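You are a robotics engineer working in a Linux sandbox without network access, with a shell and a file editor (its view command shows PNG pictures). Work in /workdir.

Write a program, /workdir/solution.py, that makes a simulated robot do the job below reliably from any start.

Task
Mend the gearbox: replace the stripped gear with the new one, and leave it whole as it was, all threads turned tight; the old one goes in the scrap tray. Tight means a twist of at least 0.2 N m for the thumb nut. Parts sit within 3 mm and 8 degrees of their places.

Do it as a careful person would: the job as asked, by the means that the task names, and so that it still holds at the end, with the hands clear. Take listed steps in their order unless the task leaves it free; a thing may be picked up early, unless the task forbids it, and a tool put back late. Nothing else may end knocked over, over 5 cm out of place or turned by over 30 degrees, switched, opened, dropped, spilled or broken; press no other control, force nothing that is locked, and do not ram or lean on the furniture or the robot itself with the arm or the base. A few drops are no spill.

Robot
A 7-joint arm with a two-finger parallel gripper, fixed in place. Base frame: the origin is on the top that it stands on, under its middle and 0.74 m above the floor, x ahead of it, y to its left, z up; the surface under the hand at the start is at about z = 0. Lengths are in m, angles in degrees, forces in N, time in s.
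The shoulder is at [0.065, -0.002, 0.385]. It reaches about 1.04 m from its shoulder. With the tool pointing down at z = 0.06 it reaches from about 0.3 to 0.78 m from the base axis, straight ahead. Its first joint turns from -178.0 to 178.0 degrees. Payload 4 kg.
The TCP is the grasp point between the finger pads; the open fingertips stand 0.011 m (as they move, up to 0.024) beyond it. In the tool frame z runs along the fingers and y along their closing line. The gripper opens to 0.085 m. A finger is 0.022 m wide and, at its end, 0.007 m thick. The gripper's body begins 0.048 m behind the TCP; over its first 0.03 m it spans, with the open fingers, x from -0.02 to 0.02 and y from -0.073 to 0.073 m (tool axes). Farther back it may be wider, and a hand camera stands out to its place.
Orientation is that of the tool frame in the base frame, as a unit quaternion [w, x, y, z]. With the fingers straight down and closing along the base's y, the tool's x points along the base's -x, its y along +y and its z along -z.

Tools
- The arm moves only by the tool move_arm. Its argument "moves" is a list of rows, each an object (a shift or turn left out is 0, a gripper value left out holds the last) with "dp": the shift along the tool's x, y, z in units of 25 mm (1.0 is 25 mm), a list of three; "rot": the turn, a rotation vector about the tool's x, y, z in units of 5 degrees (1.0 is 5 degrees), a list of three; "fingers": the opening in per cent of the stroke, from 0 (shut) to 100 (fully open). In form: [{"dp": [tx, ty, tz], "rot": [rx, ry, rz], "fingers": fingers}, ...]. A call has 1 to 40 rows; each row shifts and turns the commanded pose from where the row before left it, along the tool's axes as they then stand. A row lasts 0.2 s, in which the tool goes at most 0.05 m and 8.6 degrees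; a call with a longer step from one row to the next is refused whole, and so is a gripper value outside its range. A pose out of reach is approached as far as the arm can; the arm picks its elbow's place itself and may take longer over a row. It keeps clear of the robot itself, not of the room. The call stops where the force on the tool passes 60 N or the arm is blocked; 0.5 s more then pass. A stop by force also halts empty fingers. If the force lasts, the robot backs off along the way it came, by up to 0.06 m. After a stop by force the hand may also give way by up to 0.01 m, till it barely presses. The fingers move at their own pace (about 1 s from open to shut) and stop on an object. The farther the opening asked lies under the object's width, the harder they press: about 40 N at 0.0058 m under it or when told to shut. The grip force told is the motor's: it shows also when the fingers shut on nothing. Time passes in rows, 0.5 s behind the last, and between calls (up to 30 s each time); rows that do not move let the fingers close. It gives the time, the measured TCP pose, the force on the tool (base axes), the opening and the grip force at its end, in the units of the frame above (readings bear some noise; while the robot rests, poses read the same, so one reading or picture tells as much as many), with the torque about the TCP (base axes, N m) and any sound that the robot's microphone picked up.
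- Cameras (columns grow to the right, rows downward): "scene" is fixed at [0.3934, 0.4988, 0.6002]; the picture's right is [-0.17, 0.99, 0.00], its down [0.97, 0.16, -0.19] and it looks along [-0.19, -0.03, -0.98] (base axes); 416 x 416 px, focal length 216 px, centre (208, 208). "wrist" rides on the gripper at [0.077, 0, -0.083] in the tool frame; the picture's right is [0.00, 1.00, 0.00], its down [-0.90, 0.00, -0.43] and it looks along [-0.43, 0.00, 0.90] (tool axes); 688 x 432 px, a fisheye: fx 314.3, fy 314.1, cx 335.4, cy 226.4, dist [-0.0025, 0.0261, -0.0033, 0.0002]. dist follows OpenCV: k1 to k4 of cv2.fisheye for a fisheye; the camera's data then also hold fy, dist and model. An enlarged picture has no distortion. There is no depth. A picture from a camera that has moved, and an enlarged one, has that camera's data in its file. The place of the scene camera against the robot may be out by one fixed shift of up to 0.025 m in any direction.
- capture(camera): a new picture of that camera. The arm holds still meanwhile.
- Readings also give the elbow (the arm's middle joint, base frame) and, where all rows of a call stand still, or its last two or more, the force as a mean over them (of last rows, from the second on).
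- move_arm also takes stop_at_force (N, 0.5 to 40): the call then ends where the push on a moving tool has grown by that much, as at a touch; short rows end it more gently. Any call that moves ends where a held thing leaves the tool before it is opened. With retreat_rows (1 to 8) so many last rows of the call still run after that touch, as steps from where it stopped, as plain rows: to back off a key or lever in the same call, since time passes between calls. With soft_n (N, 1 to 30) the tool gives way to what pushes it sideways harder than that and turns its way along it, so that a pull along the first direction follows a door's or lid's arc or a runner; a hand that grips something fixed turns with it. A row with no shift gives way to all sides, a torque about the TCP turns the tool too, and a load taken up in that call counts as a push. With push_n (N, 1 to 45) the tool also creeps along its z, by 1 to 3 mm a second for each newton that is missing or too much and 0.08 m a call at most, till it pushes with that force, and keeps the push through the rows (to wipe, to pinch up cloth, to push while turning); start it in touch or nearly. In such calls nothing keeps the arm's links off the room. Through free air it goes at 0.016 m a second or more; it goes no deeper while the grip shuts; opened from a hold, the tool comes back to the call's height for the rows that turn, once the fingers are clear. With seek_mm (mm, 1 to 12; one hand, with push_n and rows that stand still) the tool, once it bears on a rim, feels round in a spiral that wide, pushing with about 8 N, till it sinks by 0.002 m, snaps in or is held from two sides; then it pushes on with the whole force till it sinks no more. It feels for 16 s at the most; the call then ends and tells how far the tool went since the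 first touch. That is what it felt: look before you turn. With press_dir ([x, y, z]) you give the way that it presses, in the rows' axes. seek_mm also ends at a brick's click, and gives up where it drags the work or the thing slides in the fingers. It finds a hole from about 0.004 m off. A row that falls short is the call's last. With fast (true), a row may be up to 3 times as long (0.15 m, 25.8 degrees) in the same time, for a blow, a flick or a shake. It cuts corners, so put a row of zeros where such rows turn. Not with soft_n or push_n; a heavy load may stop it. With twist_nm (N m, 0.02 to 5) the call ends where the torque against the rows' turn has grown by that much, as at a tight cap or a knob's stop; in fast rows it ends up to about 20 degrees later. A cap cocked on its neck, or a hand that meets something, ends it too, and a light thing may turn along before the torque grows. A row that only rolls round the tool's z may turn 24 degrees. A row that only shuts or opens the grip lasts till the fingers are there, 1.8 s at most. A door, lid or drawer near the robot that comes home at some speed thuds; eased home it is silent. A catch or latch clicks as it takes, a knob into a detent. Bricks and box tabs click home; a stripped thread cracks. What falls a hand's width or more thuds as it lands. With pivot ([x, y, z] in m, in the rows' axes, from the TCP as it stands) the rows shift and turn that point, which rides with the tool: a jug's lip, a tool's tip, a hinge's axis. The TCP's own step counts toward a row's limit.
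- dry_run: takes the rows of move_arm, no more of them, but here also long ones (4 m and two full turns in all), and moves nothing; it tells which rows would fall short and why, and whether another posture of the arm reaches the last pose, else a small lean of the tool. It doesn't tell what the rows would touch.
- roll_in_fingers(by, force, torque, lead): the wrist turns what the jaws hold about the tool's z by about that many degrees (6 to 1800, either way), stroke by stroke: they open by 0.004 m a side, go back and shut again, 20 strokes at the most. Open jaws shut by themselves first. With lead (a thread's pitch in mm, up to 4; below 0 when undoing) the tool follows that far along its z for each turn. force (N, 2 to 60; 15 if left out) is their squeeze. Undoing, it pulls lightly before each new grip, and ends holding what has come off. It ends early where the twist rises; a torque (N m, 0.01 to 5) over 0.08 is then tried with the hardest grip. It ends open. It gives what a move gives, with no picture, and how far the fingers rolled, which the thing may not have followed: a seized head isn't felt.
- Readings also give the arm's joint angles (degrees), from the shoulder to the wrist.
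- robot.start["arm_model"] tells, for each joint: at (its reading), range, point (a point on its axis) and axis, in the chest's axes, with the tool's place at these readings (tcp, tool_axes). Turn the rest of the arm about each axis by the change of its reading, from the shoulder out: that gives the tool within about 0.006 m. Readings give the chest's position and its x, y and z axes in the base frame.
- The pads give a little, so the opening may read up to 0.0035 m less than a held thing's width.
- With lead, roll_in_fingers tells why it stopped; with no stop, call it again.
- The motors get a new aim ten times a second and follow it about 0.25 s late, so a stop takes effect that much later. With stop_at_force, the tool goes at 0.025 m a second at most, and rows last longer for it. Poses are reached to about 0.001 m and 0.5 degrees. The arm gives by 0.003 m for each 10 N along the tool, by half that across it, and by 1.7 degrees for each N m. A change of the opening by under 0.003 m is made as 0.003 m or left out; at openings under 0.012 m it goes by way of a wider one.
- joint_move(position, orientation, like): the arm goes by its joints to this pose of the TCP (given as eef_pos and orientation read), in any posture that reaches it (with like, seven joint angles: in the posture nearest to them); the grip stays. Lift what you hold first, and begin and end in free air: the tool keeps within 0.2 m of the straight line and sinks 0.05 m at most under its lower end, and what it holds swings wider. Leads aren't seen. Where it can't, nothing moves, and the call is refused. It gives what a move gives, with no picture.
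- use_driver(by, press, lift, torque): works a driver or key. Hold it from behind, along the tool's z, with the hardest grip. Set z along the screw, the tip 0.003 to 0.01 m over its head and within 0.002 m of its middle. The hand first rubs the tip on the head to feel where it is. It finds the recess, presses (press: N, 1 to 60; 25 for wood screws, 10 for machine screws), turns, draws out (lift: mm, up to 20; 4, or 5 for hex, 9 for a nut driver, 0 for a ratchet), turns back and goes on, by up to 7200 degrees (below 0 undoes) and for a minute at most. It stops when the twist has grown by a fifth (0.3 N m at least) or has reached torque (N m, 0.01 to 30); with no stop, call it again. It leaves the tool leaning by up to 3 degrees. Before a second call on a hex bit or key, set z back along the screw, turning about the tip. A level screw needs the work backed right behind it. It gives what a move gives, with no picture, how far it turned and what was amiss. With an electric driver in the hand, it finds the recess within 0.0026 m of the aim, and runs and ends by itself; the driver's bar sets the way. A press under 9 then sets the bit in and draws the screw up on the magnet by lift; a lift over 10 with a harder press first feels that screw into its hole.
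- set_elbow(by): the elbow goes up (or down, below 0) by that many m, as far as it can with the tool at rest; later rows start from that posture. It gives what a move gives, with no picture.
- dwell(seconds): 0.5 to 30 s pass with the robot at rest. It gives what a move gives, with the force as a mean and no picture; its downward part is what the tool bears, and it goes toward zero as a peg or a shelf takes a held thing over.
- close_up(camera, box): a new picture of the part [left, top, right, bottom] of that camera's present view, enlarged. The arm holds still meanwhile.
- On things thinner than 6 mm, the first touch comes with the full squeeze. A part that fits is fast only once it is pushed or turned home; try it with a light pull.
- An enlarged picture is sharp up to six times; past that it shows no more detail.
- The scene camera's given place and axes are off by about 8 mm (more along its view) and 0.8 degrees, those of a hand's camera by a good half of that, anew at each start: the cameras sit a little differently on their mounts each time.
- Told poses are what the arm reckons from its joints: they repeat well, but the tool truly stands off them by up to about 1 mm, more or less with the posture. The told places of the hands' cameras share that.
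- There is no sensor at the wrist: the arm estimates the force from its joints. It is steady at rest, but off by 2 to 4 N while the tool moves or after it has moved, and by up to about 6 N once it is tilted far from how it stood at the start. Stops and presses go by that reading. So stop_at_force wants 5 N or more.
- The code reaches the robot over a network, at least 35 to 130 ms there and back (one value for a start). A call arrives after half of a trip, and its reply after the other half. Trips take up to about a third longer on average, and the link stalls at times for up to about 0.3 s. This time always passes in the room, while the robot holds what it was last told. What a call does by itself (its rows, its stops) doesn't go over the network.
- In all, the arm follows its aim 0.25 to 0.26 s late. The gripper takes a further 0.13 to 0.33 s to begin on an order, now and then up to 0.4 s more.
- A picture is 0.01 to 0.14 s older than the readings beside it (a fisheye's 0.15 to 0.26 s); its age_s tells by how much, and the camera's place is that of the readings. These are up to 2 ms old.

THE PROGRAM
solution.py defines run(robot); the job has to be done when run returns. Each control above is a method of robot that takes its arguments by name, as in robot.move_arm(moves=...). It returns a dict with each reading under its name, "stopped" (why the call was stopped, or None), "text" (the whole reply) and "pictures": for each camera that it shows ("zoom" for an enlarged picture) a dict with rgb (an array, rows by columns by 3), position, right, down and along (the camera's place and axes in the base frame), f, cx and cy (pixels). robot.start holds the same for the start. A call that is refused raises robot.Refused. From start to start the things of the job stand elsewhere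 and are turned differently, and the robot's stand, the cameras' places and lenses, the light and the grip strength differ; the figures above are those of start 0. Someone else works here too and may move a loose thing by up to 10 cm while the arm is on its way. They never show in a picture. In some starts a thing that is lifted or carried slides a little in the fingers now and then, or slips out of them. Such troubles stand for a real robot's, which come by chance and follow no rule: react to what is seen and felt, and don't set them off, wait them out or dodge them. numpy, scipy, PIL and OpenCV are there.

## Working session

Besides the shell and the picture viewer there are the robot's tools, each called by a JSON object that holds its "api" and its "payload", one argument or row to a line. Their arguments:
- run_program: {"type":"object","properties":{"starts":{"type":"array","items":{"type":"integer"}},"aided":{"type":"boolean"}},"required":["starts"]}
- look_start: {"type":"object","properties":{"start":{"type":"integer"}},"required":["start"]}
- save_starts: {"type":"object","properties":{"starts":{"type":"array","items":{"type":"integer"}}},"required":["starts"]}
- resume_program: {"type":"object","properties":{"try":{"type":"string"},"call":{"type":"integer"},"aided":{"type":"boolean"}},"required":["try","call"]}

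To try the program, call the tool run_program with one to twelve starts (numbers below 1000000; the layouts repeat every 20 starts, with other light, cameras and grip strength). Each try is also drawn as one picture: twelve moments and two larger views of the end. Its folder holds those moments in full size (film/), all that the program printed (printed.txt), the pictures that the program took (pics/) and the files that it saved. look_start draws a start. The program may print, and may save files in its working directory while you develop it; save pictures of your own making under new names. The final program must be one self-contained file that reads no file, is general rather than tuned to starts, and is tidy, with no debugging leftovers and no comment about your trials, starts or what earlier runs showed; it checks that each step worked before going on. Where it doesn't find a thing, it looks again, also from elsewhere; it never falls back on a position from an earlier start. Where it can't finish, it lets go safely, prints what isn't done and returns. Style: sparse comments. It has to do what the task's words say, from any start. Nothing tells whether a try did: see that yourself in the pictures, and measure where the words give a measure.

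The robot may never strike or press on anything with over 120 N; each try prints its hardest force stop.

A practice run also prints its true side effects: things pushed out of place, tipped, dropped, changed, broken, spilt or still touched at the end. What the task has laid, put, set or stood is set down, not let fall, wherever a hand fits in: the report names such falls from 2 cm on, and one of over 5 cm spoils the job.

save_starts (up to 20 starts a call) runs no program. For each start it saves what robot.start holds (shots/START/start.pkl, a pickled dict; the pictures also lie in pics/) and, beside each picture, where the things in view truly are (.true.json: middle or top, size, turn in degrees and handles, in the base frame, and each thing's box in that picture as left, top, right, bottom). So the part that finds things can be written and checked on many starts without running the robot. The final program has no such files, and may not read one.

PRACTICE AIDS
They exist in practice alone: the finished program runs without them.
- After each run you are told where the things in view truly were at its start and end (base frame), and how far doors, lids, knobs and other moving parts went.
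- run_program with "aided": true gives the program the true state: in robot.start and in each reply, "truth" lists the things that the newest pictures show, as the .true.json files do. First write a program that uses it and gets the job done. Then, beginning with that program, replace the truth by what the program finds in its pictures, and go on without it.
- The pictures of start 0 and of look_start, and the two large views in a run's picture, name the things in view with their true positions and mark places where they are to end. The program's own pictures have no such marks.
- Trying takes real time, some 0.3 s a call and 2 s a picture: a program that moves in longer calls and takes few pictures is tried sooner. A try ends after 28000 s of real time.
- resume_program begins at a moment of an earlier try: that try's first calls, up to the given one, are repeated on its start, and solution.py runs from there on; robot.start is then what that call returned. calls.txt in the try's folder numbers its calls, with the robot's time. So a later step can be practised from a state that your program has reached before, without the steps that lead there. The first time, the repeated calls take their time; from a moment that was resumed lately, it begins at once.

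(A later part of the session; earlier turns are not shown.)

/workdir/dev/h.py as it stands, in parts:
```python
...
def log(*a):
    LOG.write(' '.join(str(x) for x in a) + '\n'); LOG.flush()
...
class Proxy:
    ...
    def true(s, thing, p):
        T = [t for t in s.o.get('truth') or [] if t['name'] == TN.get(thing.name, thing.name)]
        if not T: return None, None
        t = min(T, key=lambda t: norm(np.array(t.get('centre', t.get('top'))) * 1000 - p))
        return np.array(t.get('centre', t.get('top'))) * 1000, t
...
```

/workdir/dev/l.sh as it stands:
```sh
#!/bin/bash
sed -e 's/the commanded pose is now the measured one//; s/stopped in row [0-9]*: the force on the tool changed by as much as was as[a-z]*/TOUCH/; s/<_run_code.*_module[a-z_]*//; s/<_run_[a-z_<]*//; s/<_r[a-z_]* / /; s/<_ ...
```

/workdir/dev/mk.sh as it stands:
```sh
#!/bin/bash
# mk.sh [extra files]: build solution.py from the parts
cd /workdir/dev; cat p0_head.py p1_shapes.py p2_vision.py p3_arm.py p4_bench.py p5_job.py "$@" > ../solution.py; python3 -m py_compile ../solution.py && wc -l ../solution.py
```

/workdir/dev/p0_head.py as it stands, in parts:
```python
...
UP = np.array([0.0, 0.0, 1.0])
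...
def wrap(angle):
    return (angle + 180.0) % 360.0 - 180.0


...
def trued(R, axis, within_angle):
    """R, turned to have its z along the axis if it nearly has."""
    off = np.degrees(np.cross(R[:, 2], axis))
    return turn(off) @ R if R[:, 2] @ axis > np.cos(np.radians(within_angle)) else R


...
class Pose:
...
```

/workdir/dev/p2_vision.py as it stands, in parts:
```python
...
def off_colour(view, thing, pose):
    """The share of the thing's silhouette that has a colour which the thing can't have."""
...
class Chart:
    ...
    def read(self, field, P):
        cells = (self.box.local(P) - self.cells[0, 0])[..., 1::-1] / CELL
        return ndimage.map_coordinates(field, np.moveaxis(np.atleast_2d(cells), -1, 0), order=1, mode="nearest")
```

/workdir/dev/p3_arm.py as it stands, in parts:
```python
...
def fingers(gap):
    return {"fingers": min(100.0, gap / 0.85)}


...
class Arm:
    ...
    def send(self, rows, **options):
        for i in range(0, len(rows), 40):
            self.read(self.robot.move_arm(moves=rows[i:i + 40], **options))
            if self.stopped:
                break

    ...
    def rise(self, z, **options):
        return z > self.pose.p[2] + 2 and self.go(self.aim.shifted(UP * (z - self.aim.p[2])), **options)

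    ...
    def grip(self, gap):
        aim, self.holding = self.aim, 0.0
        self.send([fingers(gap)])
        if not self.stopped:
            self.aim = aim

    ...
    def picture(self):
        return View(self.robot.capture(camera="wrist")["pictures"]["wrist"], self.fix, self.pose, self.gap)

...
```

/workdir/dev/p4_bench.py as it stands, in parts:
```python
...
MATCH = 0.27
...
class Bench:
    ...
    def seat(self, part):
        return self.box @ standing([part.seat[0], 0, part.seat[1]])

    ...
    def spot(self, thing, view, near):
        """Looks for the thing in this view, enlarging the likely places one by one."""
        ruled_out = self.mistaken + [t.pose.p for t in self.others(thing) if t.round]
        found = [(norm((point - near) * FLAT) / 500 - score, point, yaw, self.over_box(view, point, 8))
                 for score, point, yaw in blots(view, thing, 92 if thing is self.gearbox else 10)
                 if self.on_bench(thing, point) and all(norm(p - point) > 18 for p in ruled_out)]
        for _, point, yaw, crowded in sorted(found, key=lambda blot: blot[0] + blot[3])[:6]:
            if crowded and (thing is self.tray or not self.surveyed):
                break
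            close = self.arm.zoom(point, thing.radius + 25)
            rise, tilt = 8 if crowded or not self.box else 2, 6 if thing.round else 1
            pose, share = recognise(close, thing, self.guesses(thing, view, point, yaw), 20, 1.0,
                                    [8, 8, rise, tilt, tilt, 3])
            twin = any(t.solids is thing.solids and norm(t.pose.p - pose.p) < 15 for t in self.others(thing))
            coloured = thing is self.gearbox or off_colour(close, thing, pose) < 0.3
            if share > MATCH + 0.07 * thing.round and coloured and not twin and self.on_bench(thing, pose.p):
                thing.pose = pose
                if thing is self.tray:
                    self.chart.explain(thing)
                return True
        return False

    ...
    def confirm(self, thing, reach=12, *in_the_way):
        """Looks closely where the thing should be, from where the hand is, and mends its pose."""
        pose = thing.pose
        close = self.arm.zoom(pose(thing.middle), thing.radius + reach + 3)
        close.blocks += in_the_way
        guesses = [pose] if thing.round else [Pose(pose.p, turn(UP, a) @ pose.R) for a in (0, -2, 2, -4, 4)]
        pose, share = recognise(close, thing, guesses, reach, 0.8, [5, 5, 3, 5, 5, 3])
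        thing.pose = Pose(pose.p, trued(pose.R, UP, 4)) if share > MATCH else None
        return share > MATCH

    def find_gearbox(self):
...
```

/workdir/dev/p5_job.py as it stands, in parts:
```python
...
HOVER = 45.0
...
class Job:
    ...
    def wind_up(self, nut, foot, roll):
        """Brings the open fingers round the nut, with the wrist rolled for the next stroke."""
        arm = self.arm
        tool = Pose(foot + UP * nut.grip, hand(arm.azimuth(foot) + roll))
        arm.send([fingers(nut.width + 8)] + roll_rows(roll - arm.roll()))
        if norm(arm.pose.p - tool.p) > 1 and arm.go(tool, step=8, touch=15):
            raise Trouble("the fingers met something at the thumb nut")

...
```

```bash
cd /workdir; python3 - <<'E'
s=open('dev/p4_bench.py').read()
s=s.replace("off_colour(close, thing, pose) < 0.3","off_colour(close, thing, pose) < 0.25")
s=s.replace('''        thing.pose = Pose(pose.p, trued(pose.R, UP, 4)) if share > MATCH else None
        return share > MATCH
''','''        seen = share > MATCH and off_colour(close, thing, pose) < 0.3
        thing.pose = Pose(pose.p, trued(pose.R, UP, 4)) if seen else None
        return seen
''')
open('dev/p4_bench.py','w').write(s)
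E
grep -v SEE runs/012_start1/log.txt | dev/l.sh | awk '$1>=22 && $1<=70' | cut -c1-165 | sed -e 's/<fetch[a-z_<]*//; s/Mz [-0-9.]* //'
```

```text
24 42 travel<unscrew<pick p [537.1 -74.1 148.5] F [-0.8, -0.4, -1.2] gap 39.2 q [-8 41 1 98 -1 39 1] 
25 46 wind_up<unscrew<pick p [537.5 -73.6 148.9] F [-0.1, -1.3, -2.7] gap 35.2 q [26 55 60 99 -56 60 -98] 
26 47 wind_up<unscrew<pick {'stop_at_force': 15} p [536.3 -74.2 115.6] F [-1.2, -0.6, 0.3] gap 35.2 q [24 58 57 100 -58 57 -96] 
27 53 unscrew<pick p [537. -76.6 116.7] F [-2.8, -4.1, -0.5] gap 26.6 q [-38 58 -51 97 56 53 99] 
28 54 unscrew<pick p [537. -76.6 116.7] F [-0.4, -4.7, -8.5] gap 26.6 q [-38 58 -51 97 56 53 99] 
29 55 unscrew<pick p [537. -76.6 116.7] F [0.0, -4.4, -8.6] gap 26.6 q [-38 58 -51 97 56 53 99] 
30 61 wind_up<unscrew<pick p [536.3 -74.1 119.7] F [0.4, -0.1, -1.2] gap 35.2 q [22 55 52 100 -53 53 -100] 
31 62 wind_up<unscrew<pick {'stop_at_force': 15} p [536.5 -74.1 117.9] F [-0.7, -2.1, -1.4] gap 35.2 q [22 55 51 100 -54 53 -100] 
32 67 unscrew<pick p [536.9 -76.5 118.8] F [-3.7, -6.5, -1.9] gap 26.6 q [-38 58 -51 98 56 53 99] 
33 68 unscrew<pick p [537. -76.5 118.8] F [-1.2, -6.2, -10.1] gap 26.6 q [-39 58 -51 97 56 53 99] 
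34 69 unscrew<pick p [537. -76.5 118.8] F [-0.9, -6.4, -10.0] gap 26.6 q [-39 58 -51 97 56 53 99] 
35 75 wind_up<unscrew<pick p [537.5 -73.7 121.7] F [-0.2, -0.8, -1.6] gap 35.5 q [22 55 52 100 -53 53 -101] 
36 76 wind_up<unscrew<pick {'stop_at_force': 15} p [536.4 -74.4 118.2] F [-0.3, -0.8, -1.5] gap 35.5 q [21 55 51 100 -53 53 -100] 
37 81 unscrew<pick p [536.8 -76.6 118.9] F [-3.3, -4.4, 0.4] gap 26.6 q [-39 58 -52 97 56 54 99] 
38 82 unscrew<pick p [536.8 -76.6 118.9] F [1.0, -5.8, -8.5] gap 26.6 q [-39 58 -52 97 56 54 100] 
39 83 unscrew<pick p [536.8 -76.6 118.9] F [1.0, -5.7, -8.3] gap 26.6 q [-39 58 -52 97 56 54 100] 
40 88 wind_up<unscrew<pick p [537.4 -74.1 122.3] F [-0.1, -0.1, -1.7] gap 35.2 q [22 54 52 100 -53 53 -101] 
41 89 wind_up<unscrew<pick {'stop_at_force': 15} p [536.4 -73.5 118.2] F [0.4, -1.1, -1.2] gap 35.2 q [21 54 51 100 -53 52 -100] 
42 94 unscrew<pick p [537.2 -76.8 119.7] F [-1.0, -3.1, 2.0] gap 26.6 q [-39 58 -52 98 57 53 99] 
43 96 unscrew<pick p [537.2 -76.9 119.7] F [1.5, -3.6, -5.6] gap 26.6 q [-39 58 -52 97 57 54 99] 
44 96 unscrew<pick p [537.2 -76.9 119.7] F [1.5, -3.7, -5.7] gap 26.6 q [-39 58 -52 97 57 54 99] 
45 102 wind_up<unscrew<pick p [536.4 -73.6 122.2] F [-0.5, 0.1, -0.7] gap 35.2 q [23 56 54 100 -56 55 -99] 
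46 102 wind_up<unscrew<pick {'stop_at_force': 15} p [537.3 -74.8 120.4] F [0.6, 2.5, -2.0] gap 35.2 q [23 56 54 100 -55 55 -99] 
47 108 unscrew<pick p [537.4 -77. 121.3] F [-1.2, -3.5, 0.2] gap 26.6 q [-39 58 -52 97 56 54 99] 
48 109 unscrew<pick p [537.4 -77. 121.3] F [1.9, -3.4, -7.9] gap 26.6 q [-39 58 -52 97 56 54 99] 
49 110 unscrew<pick p [537.4 -77. 121.3] F [1.9, -3.6, -7.7] gap 26.6 q [-39 58 -52 97 56 54 99] 
50 115 wind_up<unscrew<pick p [537.6 -74.3 124.9] F [-0.9, -0.3, -1.8] gap 35.5 q [22 55 53 100 -54 54 -100] 
51 116 wind_up<unscrew<pick {'stop_at_force': 15} p [536.4 -74.6 119.2] F [1.2, -1.7, -1.2] gap 35.5 q [22 55 52 100 -54 53 -100] 
52 121 unscrew<pick p [536.8 -76.3 121.3] F [-1.2, -3.3, -2.0] gap 26.6 q [-40 60 -55 97 59 57 98] 
53 123 unscrew<pick p [536.8 -76.3 121.3] F [0.2, -3.4, -7.5] gap 26.6 q [-40 60 -55 97 59 57 98] 
54 124 unscrew<pick p [536.8 -76.3 121.3] F [0.0, -3.3, -7.5] gap 26.6 q [-40 60 -55 97 59 57 98] 
55 129 wind_up<unscrew<pick p [536.6 -74.3 123.9] F [-0.9, -0.3, -1.1] gap 35.2 q [22 54 52 99 -52 53 -101] 
56 129 wind_up<unscrew<pick {'stop_at_force': 15} p [536.6 -74.5 120.8] F [-0.1, 0.5, -1.2] gap 35.2 q [21 54 51 99 -52 53 -101] 
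57 135 unscrew<pick p [537. -76.8 122.] F [-1.7, -5.2, -1.5] gap 26.6 q [-38 57 -51 97 55 53 100] 
58 136 unscrew<pick p [537.1 -76.8 122.] F [0.8, -5.7, -9.2] gap 26.6 q [-38 57 -51 97 55 53 101] 
59 137 unscrew<pick p [537.1 -76.8 122.] F [0.8, -5.5, -9.3] gap 26.6 q [-38 57 -51 97 55 53 101] 
60 142 wind_up<unscrew<pick p [537.1 -74. 125.5] F [0.2, -0.8, 0.0] gap 35.5 q [24 56 56 100 -56 56 -99] 
61 143 wind_up<unscrew<pick {'stop_at_force': 15} p [537.2 -74.4 122.2] F [0.6, 0.1, -0.6] gap 35.5 q [23 56 56 99 -56 56 -98] 
62 148 unscrew<pick p [537.3 -76.7 122.7] F [-0.7, -3.5, -1.5] gap 26.6 q [-38 56 -50 97 54 52 101] 
63 150 unscrew<pick p [537.3 -76.3 125.1] F [-1.1, -4.1, -2.7] gap 26.6 q [-38 56 -50 97 53 53 101] 
64 150 unscrew<pick p [537.3 -76.5 123.6] F [-0.4, -5.0, -1.9] gap 26.6 q [-38 56 -50 97 54 52 101] 
65 156 wind_up<unscrew<pick p [536.8 -74.2 123.5] F [-0.2, 0.4, -2.1] gap 35.2 q [22 55 53 100 -54 54 -100] 
66 161 unscrew<pick p [537.6 -76.6 124.2] F [-1.2, -4.2, 0.4] gap 26.6 q [-41 60 -57 97 59 58 97] 
67 162 unscrew<pick p [537.5 -76.3 127.6] F [0.3, -2.7, -3.3] gap 26.6 q [-41 60 -57 97 59 58 98] 
68 163 grip<close_on<unscrew<pick p [537.5 -76.3 127.6] F [0.4, -2.7, -3.2] gap 26.6 q [-41 60 -57 97 59 58 98] 
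69 164 rise<lift<pick {'stop_at_force': 22} p [536.8 -74.5 145.3] F [-0.2, -1.9, -3.2] gap 26.6 q [-41 58 -58 96 57 60 99] 
70 168 travel<hover<park p [600.4 -31.9 145.6] F [0.0, -2.3, -1.6] gap 26.6 q [-19 51 -28 85 29 50 -18] 
```

```bash
cd /workdir; grep -v SEE runs/012_start1/log.txt | dev/l.sh | awk '$1>=268 && $1<=308' | cut -c1-200 | sed -e 's/<fetch[a-z_<]*//'
```

```text
268 529 grip<let_go<mount p [451. -75.8 113.1] F [-0.2, -0.7, -1.7] Mz -0.19 gap 44.0 q [-12 39 -1 115 2 24 9] 
269 531 rise<let_go<mount p [450.7 -75.4 158.1] F [0.8, -0.1, -1.2] Mz -0.29 gap 44.0 q [-12 33 -1 114 1 31 9] 
271 533 travel<pick p [600.8 -33.5 142.8] F [-0.5, -2.1, -0.1] Mz -0.03 gap 50.7 q [-4 48 0 84 0 47 3] 
272 534 travel<pick p [600.6 -33.8 72.8] F [1.3, 0.1, 0.6] Mz -0.16 gap 50.7 q [-4 54 0 86 0 39 3] 
274 535 pick p [601.5 -32.9 62.8] F [-0.5, -0.5, -0.1] Mz -0.21 gap 50.7 q [-3 56 0 85 0 38 3] 
275 537 pick {'stop_at_force': 12} p [600.9 -33.1 27.4] F [-0.2, 0.2, -1.3] Mz -0.22 gap 50.7 q [-3 59 0 85 0 34 3] 
276 539 grip<close_on<pick p [600.7 -33.2 27.5] F [0.5, 0.1, -1.1] Mz -0.17 gap 26.6 q [-4 59 0 85 0 34 3] 
277 544 rise<lift<pick {'stop_at_force': 22} p [601.1 -33.2 144.5] F [0.5, -0.8, -0.8] Mz -0.24 gap 26.6 q [-4 47 0 84 0 47 3] 
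278 546 travel<hover<mount p [536.3 -74.2 147.] F [-0.9, 0.8, -2.4] Mz -0.29 gap 26.6 q [-8 41 1 98 -1 39 1] 
280 547 hover<mount p [535.5 -74.7 132.] F [-0.4, -0.8, -0.9] Mz -0.29 gap 26.6 q [-8 43 1 99 -1 37 1] 
281 549 descend<mount {'stop_at_force': 8} p [536.1 -76. 122.4] F [2.1, -2.2, -1.0] Mz -0.28 gap 26.6 q [-8 44 1 99 -1 36 1] TOUCH 
282 550 grip<screw_on<mount p [535. -75.2 122.1] F [0.5, -1.2, -1.5] Mz -0.28 gap 35.5 q [-8 44 1 99 -1 36 1] 
283 551 screw_on<mount p [536.5 -73. 122.2] F [0.5, 0.7, -0.3] Mz -0.29 gap 35.5 q [-8 44 1 98 -1 36 1] 
284 553 wind_up<screw_on<mount p [536.7 -73.3 122.4] F [0.0, -0.9, -1.9] Mz -0.08 gap 35.5 q [-38 58 -51 97 55 54 101] 
285 558 screw_on<mount {'twist_nm': 0.25} p [534.2 -77.1 121.4] F [-5.6, -6.1, -1.0] Mz -0.19 gap 26.6 q [23 56 56 100 -56 56 -98] 
286 564 wind_up<screw_on<mount p [536.3 -73.4 121.4] F [0.6, -0.5, -1.3] Mz -0.27 gap 35.2 q [-38 58 -51 97 55 54 100] 
287 570 screw_on<mount {'twist_nm': 0.25} p [534.1 -77.2 120.3] F [-3.2, -7.7, 1.9] Mz -0.31 gap 26.6 q [23 57 56 100 -56 56 -98] 
288 575 wind_up<screw_on<mount p [537. -73. 120.4] F [0.6, 2.5, 0.1] Mz -0.16 gap 35.2 q [-38 58 -51 97 55 53 100] 
289 576 wind_up<screw_on<mount {'stop_at_force': 15} p [536.4 -74.4 120.1] F [-0.5, 1.2, -0.6] Mz -0.2 gap 35.2 q [-38 58 -51 97 55 53 100] 
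290 581 screw_on<mount {'twist_nm': 0.25} p [534.9 -76.6 119.5] F [-2.6, -5.0, -1.2] Mz -0.1 gap 26.6 q [23 57 56 100 -57 56 -98] 
291 587 wind_up<screw_on<mount p [536.3 -73.9 119.5] F [0.7, 0.2, -0.4] Mz -0.23 gap 35.5 q [-38 58 -51 97 55 53 100] 
292 594 screw_on<mount {'twist_nm': 0.25} p [535.2 -76.6 118.7] F [-0.6, -3.6, -1.5] Mz -0.27 gap 26.6 q [22 55 53 100 -54 53 -99] 
293 600 wind_up<screw_on<mount p [535.8 -72.9 118.2] F [1.0, -0.3, 1.4] Mz -0.2 gap 35.2 q [-39 59 -54 97 58 55 98] 
294 602 wind_up<screw_on<mount {'stop_at_force': 15} p [537.3 -75.6 119.2] F [0.1, 0.0, 0.2] Mz -0.15 gap 35.2 q [-40 59 -54 97 57 55 98] 
295 607 screw_on<mount {'twist_nm': 0.25} p [536.4 -76. 118.4] F [-2.3, -2.1, -0.3] Mz -0.18 gap 26.6 q [23 57 55 100 -57 55 -97] 
296 612 wind_up<screw_on<mount p [537.2 -75.5 117.6] F [0.9, 0.4, -1.4] Mz -0.3 gap 35.5 q [-38 58 -51 97 55 53 100] 
297 613 wind_up<screw_on<mount {'stop_at_force': 15} p [536.7 -73.5 118.8] F [1.1, 0.2, -1.8] Mz -0.32 gap 35.5 q [-38 58 -51 97 55 53 100] 
298 620 screw_on<mount {'twist_nm': 0.25} p [535.3 -76.5 117.9] F [-4.1, -4.3, 0.2] Mz -0.25 gap 26.6 q [23 57 55 100 -56 55 -98] 
299 626 wind_up<screw_on<mount p [537.2 -74. 117.8] F [-1.4, -1.7, -1.3] Mz -0.24 gap 35.2 q [-39 59 -53 97 57 54 99] 
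300 632 screw_on<mount {'twist_nm': 0.25} p [535.8 -76.1 116.5] F [-3.3, -4.7, -1.7] Mz -0.13 gap 26.6 q [24 58 57 100 -58 56 -97] 
301 637 wind_up<screw_on<mount p [537.6 -74.1 116.7] F [0.5, -0.6, -1.2] Mz -0.22 gap 35.5 q [-39 59 -54 97 58 55 98] 
302 641 screw_on<mount {'twist_nm': 0.25} p [537.4 -76.3 116.] F [-1.8, -0.7, -0.5] Mz -0.33 gap 26.6 q [-8 45 1 99 -1 35 -3] stopped in row 10: the torque grew by the amount asked; the commanded 
303 653 roll_in_fingers screw_on<mount {'by': 60, 'force': 40, 'torque': 0.3, 'lead': 1.0} p [537.5 -76.7 115.8] F [0.8, 0.8, -0.9] Mz -0.18 gap 39.6 q [-7 45 3 99 -4 35 -9] the twist at the wrist ros
304 654 grip<screw_on<mount p [537.5 -76.6 115.8] F [0.8, 0.7, -0.6] Mz -0.18 gap 39.6 q [-7 45 3 99 -4 35 -9] 
305 656 rise<screw_on<mount p [536.9 -77.1 160.8] F [0.2, -0.9, -1.4] Mz -0.27 gap 39.6 q [-7 40 3 97 -3 41 -9] 
307 658 travel<pick p [439.8 25.2 143.5] F [-0.1, 1.7, -1.2] Mz -0.29 gap 51.4 q [0 34 -5 118 6 27 5] 
308 659 travel<pick p [440. 24.8 72.9] F [-1.5, -0.5, -0.8] Mz -0.28 gap 51.4 q [1 44 -3 119 7 15 4] 
```

```bash
cd /workdir; cat > dev/x2.py <<'E'
_screw_on = Job.screw_on
def _so(self, nut):
    _screw_on(self, nut)
    if not PX.o.get('truth'): return
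    arm = self.arm; foot = self.bench.seat(nut).p
    arm.picture(); y0 = PX.true(nut, foot + UP * 8)[1]
    self.wind_up(nut, foot, 30); arm.send([fingers(0)] + [{"rot": [0, 0, 1]}] * 12); arm.grip(nut.width + 12); arm.rise(arm.pose.p[2] + HOVER, step=15, rest=2)
    arm.picture(); y1 = PX.true(nut, foot + UP * 8)[1]
    log('TIGHT further', wrap(y0['yaw'] - y1['yaw']), y0['centre'], y1['centre'])
Job.screw_on = _so
E
dev/mk.sh h.py x2.py
```

```text
1275 ../solution.py
```

{"api": "run_program", "payload": {
  "starts": [0,3,4,6,7,8,12,13,15,16],
  "aided": true
}}

```text
start 0: the program ran to its end; ended at 844 s after 381 calls; force stops 0; side effects: none; picture: runs/013_start0/film.png
truly, at the start (base frame, m): new gear middle [0.114, 0.255, 0.025], turned 3.0 degrees; black gear middle [0.301, 0.335, 0.064], turned -135.0 degrees; blue gear middle [0.273, 0.307, 0.061], turned -132.0 degrees; encoder disc middle [0.273, 0.307, 0.077], turned -135.0 degrees; bearing bridge middle [0.301, 0.335, 0.093], turned -135.0 degrees; thumb nut middle [0.362, 0.396, 0.097], turned -135.0 degrees; thumb nut middle [0.24, 0.274, 0.097], turned -135.0 degrees; stripped gear middle [0.33, 0.363, 0.059], turned -135.0 degrees; scrap top [0.528, 0.491, 0.004], turned -135.0 degrees; scrap tray middle [0.528, 0.491, 0.014], turned -135.0 degrees
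truly, at the end (base frame, m): new gear middle [0.33, 0.364, 0.059], turned 3.0 degrees; black gear middle [0.301, 0.335, 0.064], turned -136.0 degrees; blue gear middle [0.273, 0.307, 0.061], turned -131.0 degrees; encoder disc middle [0.273, 0.307, 0.077], turned -135.0 degrees; bearing bridge middle [0.302, 0.336, 0.092], turned -135.0 degrees; thumb nut middle [0.362, 0.396, 0.097], turned -148.0 degrees; thumb nut middle [0.24, 0.274, 0.097], turned -143.0 degrees; stripped gear middle [0.528, 0.491, 0.029], turned -135.0 degrees; scrap top [0.528, 0.491, 0.004], turned -135.0 degrees; leaflet middle [0.552, 0.123, 0.133], turned -137.0 degrees
The gearbox is mended.

start 3: the program ran to its end; ended at 873 s after 387 calls; force stops 0; side effects: fg nut0 is still touched; picture: runs/013_start3/film.png
truly, at the start (base frame, m): new gear middle [0.292, -0.745, 0.025], turned -80.0 degrees; black gear middle [0.126, -0.5, 0.064], turned -90.0 degrees; blue gear middle [0.126, -0.54, 0.061], turned -87.0 degrees; encoder disc middle [0.126, -0.54, 0.077], turned -90.0 degrees; bearing bridge middle [0.126, -0.5, 0.093], turned -90.0 degrees; thumb nut middle [0.126, -0.414, 0.097], turned -90.0 degrees; thumb nut middle [0.126, -0.586, 0.097], turned -90.0 degrees; stripped gear middle [0.126, -0.46, 0.059], turned -90.0 degrees; scrap top [0.176, -0.23, 0.004], turned -90.0 degrees; leaflet middle [0.403, -0.416, 0.133], turned -82.0 degrees; scrap tray middle [0.176, -0.23, 0.014], turned -90.0 degrees
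truly, at the end (base frame, m): new gear middle [0.126, -0.46, 0.059], turned -53.0 degrees; black gear middle [0.126, -0.5, 0.064], turned -90.0 degrees; blue gear middle [0.126, -0.54, 0.061], turned -87.0 degrees; encoder disc middle [0.126, -0.54, 0.077], turned -90.0 degrees; bearing bridge middle [0.126, -0.5, 0.093], turned -90.0 degrees; thumb nut middle [0.062, -0.397, 0.111], turned -24.0 degrees; thumb nut middle [0.096, -0.661, 0.009], turned -78.0 degrees; stripped gear middle [0.174, -0.23, 0.029], turned -90.0 degrees; scrap top [0.176, -0.23, 0.004], turned -90.0 degrees; scrap tray middle [0.176, -0.23, 0.014], turned -90.0 degrees; leaflet middle [0.403, -0.416, 0.133], turned -82.0 degrees
thumb nut: it slipped out of the fingers
thumb nut: it slipped out of the fingers
thumb nut: the arm didn't get there: out of reach
thumb nut: the arm didn't get there: out of reach
thumb nut: the arm didn't get there: out of reach
thumb nut: the arm didn't get there: out of reach
thumb nut: the arm didn't get there: out of reach
thumb nut: the arm didn't get there: out of reach
Stopped: the thumb nut can't be managed.
Not done: fitting the thumb nut; fitting the thumb nut; checking the scrap tray.

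start 4: the program ran to its end; ended at 1020 s after 442 calls; force stops 0; side effects: none; picture: runs/013_start4/film.png
truly, at the start (base frame, m): new gear middle [0.218, -0.799, 0.025], turned -171.0 degrees; black gear middle [0.126, -0.5, 0.064], turned -90.0 degrees; blue gear middle [0.126, -0.54, 0.061], turned -87.0 degrees; encoder disc middle [0.126, -0.54, 0.077], turned -90.0 degrees; bearing bridge middle [0.126, -0.5, 0.093], turned -90.0 degrees; thumb nut middle [0.126, -0.414, 0.097], turned -90.0 degrees; thumb nut middle [0.126, -0.586, 0.097], turned -90.0 degrees; stripped gear middle [0.126, -0.46, 0.059], turned -90.0 degrees; scrap top [0.176, -0.23, 0.004], turned -90.0 degrees
truly, at the end (base frame, m): new gear middle [0.126, -0.46, 0.059], turned -137.0 degrees; black gear middle [0.126, -0.5, 0.064], turned -91.0 degrees; blue gear middle [0.126, -0.54, 0.061], turned -79.0 degrees; encoder disc middle [0.126, -0.54, 0.077], turned -91.0 degrees; bearing bridge middle [0.126, -0.501, 0.092], turned -90.0 degrees; thumb nut middle [0.126, -0.414, 0.097], turned -38.0 degrees; thumb nut middle [0.126, -0.586, 0.097], turned 107.0 degrees; stripped gear middle [0.176, -0.229, 0.029], turned -90.0 degrees; scrap top [0.176, -0.23, 0.004], turned -90.0 degrees; leaflet middle [0.398, -0.416, 0.133], turned -104.0 degrees
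thumb nut: it slipped out of the fingers
blue gear: it slipped out of the fingers
The gearbox is mended.

start 6: the program ran to its end; ended at 878 s after 390 calls; force stops 0; side effects: none; picture: runs/013_start6/film.png
truly, at the start (base frame, m): new gear middle [0.448, -0.165, 0.025], turned 138.0 degrees; black gear middle [0.45, -0.076, 0.064], turned -180.0 degrees; blue gear middle [0.41, -0.076, 0.061], turned -177.0 degrees; encoder disc middle [0.41, -0.076, 0.077], turned -180.0 degrees; bearing bridge middle [0.45, -0.076, 0.093], turned 180.0 degrees; thumb nut middle [0.536, -0.076, 0.097], turned 180.0 degrees; thumb nut middle [0.364, -0.076, 0.097], turned 180.0 degrees; stripped gear middle [0.49, -0.076, 0.059], turned -180.0 degrees; scrap top [0.72, -0.126, 0.004], turned -180.0 degrees; leaflet middle [0.369, -0.388, 0.133], turned 175.0 degrees
truly, at the end (base frame, m): new gear middle [0.49, -0.076, 0.059], turned 137.0 degrees; black gear middle [0.45, -0.076, 0.064], turned 180.0 degrees; blue gear middle [0.41, -0.076, 0.061], turned -173.0 degrees; encoder disc middle [0.41, -0.076, 0.077], turned -180.0 degrees; bearing bridge middle [0.45, -0.076, 0.092], turned 180.0 degrees; thumb nut middle [0.536, -0.076, 0.097], turned 165.0 degrees; thumb nut middle [0.364, -0.076, 0.097], turned -163.0 degrees; stripped gear middle [0.72, -0.127, 0.029], turned -180.0 degrees; scrap top [0.72, -0.126, 0.004], turned -180.0 degrees; leaflet middle [0.369, -0.388, 0.133], turned 175.0 degrees; scrap tray middle [0.72, -0.126, 0.014], turned -180.0 degrees
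blue gear: it slipped out of the fingers
The gearbox is mended.

start 7: the program ran to its end; ended at 906 s after 400 calls; force stops 0; side effects: none; picture: runs/013_start7/film.png
truly, at the start (base frame, m): new gear middle [0.048, -0.632, 0.025], turned 72.0 degrees; black gear middle [0.126, -0.5, 0.064], turned -90.0 degrees; blue gear middle [0.126, -0.54, 0.061], turned -87.0 degrees; encoder disc middle [0.126, -0.54, 0.077], turned -90.0 degrees; bearing bridge middle [0.126, -0.5, 0.093], turned -90.0 degrees; thumb nut middle [0.126, -0.414, 0.097], turned -90.0 degrees; thumb nut middle [0.126, -0.586, 0.097], turned -90.0 degrees; stripped gear middle [0.126, -0.46, 0.059], turned -90.0 degrees; scrap top [0.223, -0.494, 0.004], turned -94.0 degrees
truly, at the end (base frame, m): new gear middle [0.126, -0.46, 0.059], turned 72.0 degrees; black gear middle [0.126, -0.5, 0.064], turned -94.0 degrees; blue gear middle [0.126, -0.54, 0.061], turned -87.0 degrees; encoder disc middle [0.126, -0.54, 0.077], turned -90.0 degrees; bearing bridge middle [0.126, -0.5, 0.092], turned -90.0 degrees; thumb nut middle [0.126, -0.414, 0.097], turned -113.0 degrees; thumb nut middle [0.126, -0.586, 0.097], turned -101.0 degrees; stripped gear middle [0.223, -0.494, 0.029], turned -90.0 degrees; scrap top [0.223, -0.494, 0.004], turned -94.0 degrees; scrap tray middle [0.223, -0.494, 0.014], turned -94.0 degrees; leaflet middle [0.437, -0.472, 0.133], turned -85.0 degrees
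thumb nut: it slipped out of the fingers
The gearbox is mended.

start 8: the program ran to its end; ended at 942 s after 409 calls; force stops 0; side effects: none; picture: runs/013_start8/film.png
truly, at the start (base frame, m): new gear middle [0.109, -0.793, 0.025], turned 61.0 degrees; black gear middle [0.126, -0.5, 0.064], turned -90.0 degrees; blue gear middle [0.126, -0.54, 0.061], turned -87.0 degrees; encoder disc middle [0.126, -0.54, 0.077], turned -90.0 degrees; bearing bridge middle [0.126, -0.5, 0.093], turned -90.0 degrees; thumb nut middle [0.126, -0.414, 0.097], turned -90.0 degrees; thumb nut middle [0.126, -0.586, 0.097], turned -90.0 degrees; stripped gear middle [0.126, -0.46, 0.059], turned -90.0 degrees; scrap top [0.176, -0.23, 0.004], turned -90.0 degrees; leaflet middle [0.398, -0.46, 0.133], turned -81.0 degrees; scrap tray middle [0.176, -0.23, 0.014], turned -90.0 degrees
truly, at the end (base frame, m): new gear middle [0.126, -0.46, 0.059], turned 16.0 degrees; black gear middle [0.126, -0.5, 0.064], turned -90.0 degrees; blue gear middle [0.126, -0.54, 0.061], turned -86.0 degrees; encoder disc middle [0.126, -0.54, 0.077], turned -90.0 degrees; bearing bridge middle [0.127, -0.499, 0.092], turned -90.0 degrees; thumb nut middle [0.126, -0.414, 0.097], turned -105.0 degrees; thumb nut middle [0.126, -0.586, 0.097], turned -100.0 degrees; stripped gear middle [0.175, -0.23, 0.029], turned -90.0 degrees; scrap top [0.176, -0.23, 0.004], turned -90.0 degrees; leaflet middle [0.398, -0.46, 0.133], turned -81.0 degrees
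The gearbox is mended.

start 12: the program ran to its end; ended at 911 s after 417 calls; force stops 0; side effects: none; picture: runs/013_start12/film.png
truly, at the start (base frame, m): new gear middle [0.049, -0.804, 0.025], turned -124.0 degrees; black gear middle [0.026, -0.5, 0.064], turned -90.0 degrees; blue gear middle [0.026, -0.54, 0.061], turned -87.0 degrees; encoder disc middle [0.026, -0.54, 0.077], turned -90.0 degrees; bearing bridge middle [0.026, -0.5, 0.093], turned -90.0 degrees; thumb nut middle [0.026, -0.414, 0.097], turned -90.0 degrees; thumb nut middle [0.026, -0.586, 0.097], turned -90.0 degrees; stripped gear middle [0.026, -0.46, 0.059], turned -90.0 degrees; scrap top [0.076, -0.23, 0.004], turned -90.0 degrees
truly, at the end (base frame, m): new gear middle [0.026, -0.46, 0.059], turned -72.0 degrees; black gear middle [0.026, -0.5, 0.064], turned -90.0 degrees; blue gear middle [0.026, -0.54, 0.061], turned -83.0 degrees; encoder disc middle [0.026, -0.54, 0.077], turned -90.0 degrees; bearing bridge middle [0.026, -0.501, 0.092], turned -90.0 degrees; thumb nut middle [0.026, -0.414, 0.097], turned -102.0 degrees; thumb nut middle [0.026, -0.586, 0.097], turned -172.0 degrees; stripped gear middle [0.075, -0.231, 0.029], turned -90.0 degrees; scrap top [0.076, -0.23, 0.004], turned -90.0 degrees; leaflet middle [0.278, -0.394, 0.133], turned -81.0 degrees
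blue gear: it slipped out of the fingers
The gearbox is mended.

start 13: the program ran to its end; ended at 814 s after 375 calls; force stops 0; side effects: none; picture: runs/013_start13/film.png
truly, at the start (base frame, m): new gear middle [0.31, 0.394, 0.025], turned -154.0 degrees; black gear middle [0.372, 0.264, 0.064], turned -135.0 degrees; blue gear middle [0.344, 0.236, 0.061], turned -132.0 degrees; encoder disc middle [0.344, 0.236, 0.077], turned -135.0 degrees; bearing bridge middle [0.372, 0.264, 0.093], turned -135.0 degrees; thumb nut middle [0.433, 0.325, 0.097], turned -135.0 degrees; thumb nut middle [0.311, 0.204, 0.097], turned -135.0 degrees; stripped gear middle [0.4, 0.293, 0.059], turned -135.0 degrees; scrap top [0.598, 0.42, 0.004], turned -135.0 degrees; leaflet middle [0.561, 0.078, 0.133], turned -128.0 degrees; notebook middle [0.298, -0.269, 0.007], turned -49.0 degrees
truly, at the end (base frame, m): new gear middle [0.4, 0.293, 0.059], turned -154.0 degrees; black gear middle [0.372, 0.265, 0.064], turned -135.0 degrees; blue gear middle [0.344, 0.236, 0.061], turned -132.0 degrees; encoder disc middle [0.344, 0.236, 0.077], turned -135.0 degrees; bearing bridge middle [0.372, 0.265, 0.092], turned -135.0 degrees; thumb nut middle [0.433, 0.325, 0.097], turned -149.0 degrees; thumb nut middle [0.311, 0.204, 0.097], turned -129.0 degrees; stripped gear middle [0.598, 0.42, 0.029], turned -135.0 degrees; scrap top [0.598, 0.42, 0.004], turned -135.0 degrees; leaflet middle [0.561, 0.078, 0.133], turned -128.0 degrees; scrap tray middle [0.598, 0.42, 0.014], turned -135.0 degrees
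The gearbox is mended.

start 15: the program ran to its end; ended at 861 s after 395 calls; force stops 0; side effects: none; picture: runs/013_start15/film.png
truly, at the start (base frame, m): new gear middle [0.228, 0.179, 0.025], turned 130.0 degrees; black gear middle [0.301, 0.335, 0.064], turned -135.0 degrees; blue gear middle [0.273, 0.307, 0.061], turned -132.0 degrees; encoder disc middle [0.273, 0.307, 0.077], turned -135.0 degrees; bearing bridge middle [0.301, 0.335, 0.093], turned -135.0 degrees; thumb nut middle [0.362, 0.396, 0.097], turned -135.0 degrees; thumb nut middle [0.24, 0.274, 0.097], turned -135.0 degrees; stripped gear middle [0.33, 0.363, 0.059], turned -135.0 degrees; scrap top [0.528, 0.491, 0.004], turned -135.0 degrees; leaflet middle [0.506, 0.224, 0.133], turned -134.0 degrees
truly, at the end (base frame, m): new gear middle [0.329, 0.364, 0.059], turned 128.0 degrees; black gear middle [0.301, 0.335, 0.064], turned -134.0 degrees; blue gear middle [0.273, 0.307, 0.061], turned -131.0 degrees; encoder disc middle [0.273, 0.307, 0.077], turned -135.0 degrees; bearing bridge middle [0.301, 0.336, 0.092], turned -135.0 degrees; thumb nut middle [0.362, 0.396, 0.097], turned -60.0 degrees; thumb nut middle [0.24, 0.274, 0.097], turned -69.0 degrees; stripped gear middle [0.526, 0.491, 0.029], turned -134.0 degrees; scrap top [0.528, 0.491, 0.004], turned -135.0 degrees; leaflet middle [0.506, 0.224, 0.133], turned -134.0 degrees
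thumb nut: it slipped out of the fingers
The gearbox is mended.

start 16: the program ran to its end; ended at 1213 s after 492 calls; force stops 0; side effects: none; picture: runs/013_start16/film.png
truly, at the start (base frame, m): new gear middle [0.039, -0.545, 0.025], turned -143.0 degrees; black gear middle [0.126, -0.5, 0.064], turned -90.0 degrees; blue gear middle [0.126, -0.54, 0.061], turned -87.0 degrees; encoder disc middle [0.126, -0.54, 0.077], turned -90.0 degrees; bearing bridge middle [0.126, -0.5, 0.093], turned -90.0 degrees; thumb nut middle [0.126, -0.414, 0.097], turned -90.0 degrees; thumb nut middle [0.126, -0.586, 0.097], turned -90.0 degrees; stripped gear middle [0.126, -0.46, 0.059], turned -90.0 degrees; scrap top [0.176, -0.23, 0.004], turned -90.0 degrees; leaflet middle [0.416, -0.385, 0.133], turned -101.0 degrees; scrap tray middle [0.176, -0.23, 0.014], turned -90.0 degrees
truly, at the end (base frame, m): new gear middle [0.126, -0.46, 0.059], turned -145.0 degrees; black gear middle [0.126, -0.5, 0.064], turned -90.0 degrees; blue gear middle [0.126, -0.54, 0.061], turned -84.0 degrees; encoder disc middle [0.126, -0.54, 0.077], turned -90.0 degrees; bearing bridge middle [0.126, -0.5, 0.093], turned -90.0 degrees; thumb nut middle [0.002, -0.472, 0.009], turned -157.0 degrees; thumb nut middle [0.085, -0.652, 0.009], turned -82.0 degrees; stripped gear middle [0.175, -0.23, 0.029], turned -90.0 degrees; scrap tray middle [0.176, -0.23, 0.014], turned -90.0 degrees; leaflet middle [0.416, -0.385, 0.133], turned -101.0 degrees
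new gear: it slipped out of the fingers
thumb nut: it slipped out of the fingers
thumb nut: the thumb nut doesn't get tight
thumb nut: the place for the thumb nut isn't free
thumb nut: the place for the thumb nut isn't free
thumb nut: it slipped out of the fingers
thumb nut: the thumb nut doesn't get tight
thumb nut: it slipped out of the fingers
Stopped: the thumb nut can't be managed.
Not done: fitting the thumb nut; fitting the thumb nut; checking the scrap tray.
```

```bash
cd /workdir
grep -h TIGHT runs/013_*/log.txt | awk '{printf "%s ", $3}'; echo; n=$(grep -n "PRINT thumb nut: it slipped" runs/013_start3/log.txt | tail -1 | cut -d: -f1); grep -n PRINT runs/013_start3/log.txt | head -3; sed -n "$((n-4)),$((n+42))p" runs/013_start3/log.txt | dev/l.sh | cut -c1-210 | sed -e 's/<fetch[a-z_<]*//; s/Mz [-0-9.]* //'
```

```text
6.0 1.0 8.0 1.0 5.0 8.0 2.0 2.0 1.0 6.0 1.0 1.0 2.0 5.0 3.0 7.0 
62:PRINT thumb nut: it slipped out of the fingers
300:PRINT thumb nut: it slipped out of the fingers
306:PRINT thumb nut: the arm didn't get there: out of reach
303 613 pick p [-33.2 -332.1 60.8] F [-0.2, -0.3, 0.6] gap 50.8 q [-104 45 1 126 -6 8 22] 
304 615 pick {'stop_at_force': 12} p [-32.3 -332. 25.6] F [-0.4, -0.4, 1.9] gap 50.8 q [-105 51 0 125 -6 3 22] 
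305 617 grip<close_on<pick p [-32.2 -331.9 25.6] F [-0.5, -0.5, 2.4] gap 26.8 q [-105 51 0 125 -6 3 22] 
306 622 rise<lift<pick {'stop_at_force': 22} p [-32.3 -331.7 149.] F [-0.1, -0.6, 0.3] gap 0.0 q [-102 30 4 125 -5 24 20] stopped in row 16: the held thing left the tool; the commanded pose is ['h
PRINT thumb nut: it slipped out of the fingers
307 624 grip p [-32.3 -331.8 149.1] F [0.0, -0.7, 0.2] gap 38.8 q [-102 30 4 125 -5 24 20] 
308 625 rise<travel<overlook<search<pick p [-32.5 -331.2 200.8] F [-0.7, -0.5, -0.3] gap 38.8 q [-101 23 5 122 -4 34 19] 
309 628 travel<overlook<search<pick p [126.1 -500.8 369.2] F [0.0, -0.5, 0.4] gap 85.2 q [-79 28 4 75 -1 75 1] 
 SEE 42 spot thumb nut share 0.44 [-26.7 -321.4 17.7] tilt 174 dguess [0.4 -0.3 17.7] ERR [1.7 -1.1 0.2] tilt 180 yaw 142.0 0.4s
312 634 travel<pick p [24.4 -381.2 226.1] F [-3.4, 0.5, 1.0] gap 50.4 q [-169 59 -82 145 -57 -34 109] ['out of reach, approached as far as the arm can: row 8 (row 8: joint 4 at its end (1 is at the
PRINT thumb nut: the arm didn't get there: out of reach
313 637 travel<overlook<search<pick p [126.5 -501.6 369.4] F [0.0, -0.4, -0.2] gap 85.2 q [-116 47 -73 73 -135 -90 146] 
314 639 set_elbow raise_elbow<overlook<search<pick {'by': 0.3} p [126.4 -501.8 369.5] F [-0.6, -1.3, 0.8] gap 85.2 q [-91 29 -15 74 -172 -76 173] ['out of reach, approached as far as the arm can: 
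 SEE 44 spot thumb nut share 0.46 [-24.1 -327.7 -0.5] tilt 6 dguess [2.2 -5.4 -0.5] ERR [4. -5.7 -1.1] tilt 180 yaw 142.0 0.4s
317 643 travel<pick p [-24.5 -325.2 143.9] F [0.1, -1.8, 0.4] gap 51.2 q [-133 38 -39 125 -132 -32 147] 
318 645 travel<pick p [-23.5 -325.9 72.4] F [0.7, -1.0, 0.9] gap 51.2 q [-122 46 -24 127 -116 -19 132] 
319 646 set_elbow raise_elbow<pick {'by': 0.3} p [-23.8 -326. 72.5] F [0.0, -0.9, 0.8] gap 51.2 q [-118 45 -19 127 -123 -16 139] ['out of reach, approached as far as the arm can: row 1']
 SEE 45 confirm thumb nut share 0.50 [-27.8 -323.9 -4.2] tilt 3 dguess [-3.6 3.7 -3.7] ERR [0.2 -2.6 -4.7] tilt 180 yaw 142.0 0.1s
321 647 pick p [-28.6 -323.6 60.4] F [-2.2, -0.7, 0.6] gap 51.2 q [-116 46 -15 127 -120 -13 136] 
322 649 pick {'stop_at_force': 12} p [-27.8 -323.7 27.] F [-0.6, -0.5, 0.8] gap 51.2 q [-107 51 -3 127 -114 -3 130] 
323 650 grip<close_on<pick p [-27.6 -323.5 27.] F [-0.5, -1.3, 1.7] gap 26.8 q [-108 51 -4 127 -114 -4 130] 
324 656 rise<lift<pick {'stop_at_force': 22} p [-27.4 -323.7 149.7] F [-1.0, -1.0, -0.2] gap 26.8 q [-132 36 -37 125 -136 -31 151] 
325 659 travel<hover<mount p [126.3 -414.5 152.3] F [0.0, -0.4, 0.7] gap 26.8 q [-107 43 -39 109 -138 -42 142] 
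326 660 set_elbow raise_elbow<hover<mount {'by': 0.3} p [126.2 -414.6 152.4] F [-0.3, 0.3, 0.7] gap 26.8 q [-93 37 -18 110 -160 -35 161] ['out of reach, approached as far as the arm can: row 1']
 SEE 46 inspect thumb nut share 0.40 [125.8 -414.3 118.7] tilt 6 dguess [-0.5 0.8 -2.5] ERR [-0.3 -1.4 -6.9] tilt 180 yaw 152.0 0.3s
328 662 hover<mount p [127.6 -419.9 139.2] F [0.5, -0.6, 0.6] gap 26.8 q [-94 43 -21 102 -159 -44 162] 
329 664 descend<mount {'stop_at_force': 8} p [127.3 -418.9 122.] F [0.2, 0.1, 0.9] gap 26.8 q [-99 47 -27 103 -151 -43 154] 
330 665 grip<screw_on<_so<mount p [127.3 -418.9 122.] F [0.2, 0.7, 1.3] gap 34.8 q [-99 46 -27 103 -151 -43 154] 
331 666 screw_on<_so<mount p [126.3 -414.4 122.5] F [-1.5, -0.6, 1.0] gap 34.8 q [-100 44 -28 110 -144 -34 147] 
332 670 wind_up<screw_on<_so<mount p [126.1 -414.9 122.5] F [-0.5, -1.0, 1.5] gap 34.8 q [-122 90 -97 110 -92 -96 175] ['out of reach, approached as far as the arm can: row 5 (row 5: joint 7 at its end 
333 677 screw_on<_so<mount {'twist_nm': 0.25} p [126.2 -415.4 123.4] F [1.0, -1.3, 5.3] gap 14.0 q [-98 43 -26 110 -146 -33 -76] 
334 684 wind_up<screw_on<_so<mount p [126.5 -414.4 121.] F [-0.4, -0.5, 0.0] gap 34.8 q [-122 94 -100 110 -89 -101 175] ['out of reach, approached as far as the arm can: row 14 (row 14: joint 7 at its e
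335 690 screw_on<_so<mount {'twist_nm': 0.25} p [126.6 -414.9 123.4] F [-1.7, 0.9, 7.5] gap 14.0 q [-97 42 -24 111 -148 -32 -74] 
336 697 wind_up<screw_on<_so<mount p [125.8 -414.7 119.5] F [-1.0, -0.3, 1.0] gap 34.4 q [-121 94 -101 110 -89 -102 175] ['out of reach, approached as far as the arm can: row 14 (row 14: joint 7 at its 
337 698 wind_up<screw_on<_so<mount {'stop_at_force': 15} p [125.6 -414.7 119.7] F [-1.0, -0.3, 1.0] gap 34.4 q [-121 94 -101 110 -89 -102 175] ['out of reach, approached as far as the arm can: row 1 (ro
338 706 screw_on<_so<mount {'twist_nm': 0.25} p [126.3 -414.5 123.4] F [-0.1, 1.8, 12.2] gap 14.0 q [-99 43 -26 111 -146 -33 -76] 
339 713 wind_up<screw_on<_so<mount p [125.7 -414.6 118.3] F [-0.7, -0.5, 0.6] gap 34.8 q [-121 95 -101 110 -88 -102 175] ['out of reach, approached as far as the arm can: row 14 (row 14: joint 7 at its 
340 714 wind_up<screw_on<_so<mount {'stop_at_force': 15} p [125.6 -414.8 118.7] F [-0.7, -0.5, 0.7] gap 34.8 q [-121 95 -101 110 -88 -102 175] ['out of reach, approached as far as the arm can: row 1 (ro
341 721 screw_on<_so<mount {'twist_nm': 0.25} p [126.3 -414.4 118.4] F [0.2, -0.2, 3.6] gap 26.8 q [-95 42 -21 111 -151 -31 -73] 
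342 727 wind_up<screw_on<_so<mount p [125.9 -414.2 117.1] F [0.1, -0.8, 1.9] gap 34.4 q [-122 94 -100 110 -89 -101 175] ['out of reach, approached as far as the arm can: row 14 (row 14: joint 7 at its e
343 728 wind_up<screw_on<_so<mount {'stop_at_force': 15} p [125.5 -414.3 117.4] F [0.0, -0.9, 1.8] gap 34.4 q [-122 94 -100 110 -89 -101 175] ['out of reach, approached as far as the arm can: row 1 (row
344 734 screw_on<_so<mount {'twist_nm': 0.25} p [125.8 -414.4 117.4] F [0.7, -0.5, 3.9] gap 26.8 q [-98 43 -25 111 -145 -32 -77] 
345 740 wind_up<screw_on<_so<mount p [125. -413.5 115.8] F [-0.6, -0.9, 1.1] gap 35.2 q [-122 92 -98 110 -90 -98 175] ['out of reach, approached as far as the arm can: row 14 (row 14: joint 7 at its end
346 741 wind_up<screw_on<_so<mount {'stop_at_force': 15} p [124.2 -414. 115.5] F [-1.0, -1.1, 0.7] gap 35.2 q [-122 95 -101 110 -88 -102 175] ['out of reach, approached as far as the arm can: row 1 (row
347 747 screw_on<_so<mount {'twist_nm': 0.25} p [124.8 -415.3 115.6] F [2.0, -1.5, 2.9] gap 26.8 q [-95 43 -21 111 -150 -30 -72] 
348 753 wind_up<screw_on<_so<mount p [123.8 -413.4 113.8] F [-0.7, -0.6, 1.1] gap 34.8 q [-122 91 -96 110 -90 -96 175] ['out of reach, approached as far as the arm can: row 14 (row 14: joint 7 at its en
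349 754 wind_up<screw_on<_so<mount {'stop_at_force': 15} p [124.1 -413. 114.2] F [-0.2, -0.1, 1.1] gap 34.8 q [-121 98 -104 110 -87 -106 174] ['out of reach, approached as far as the arm can: row 1 (row 
```

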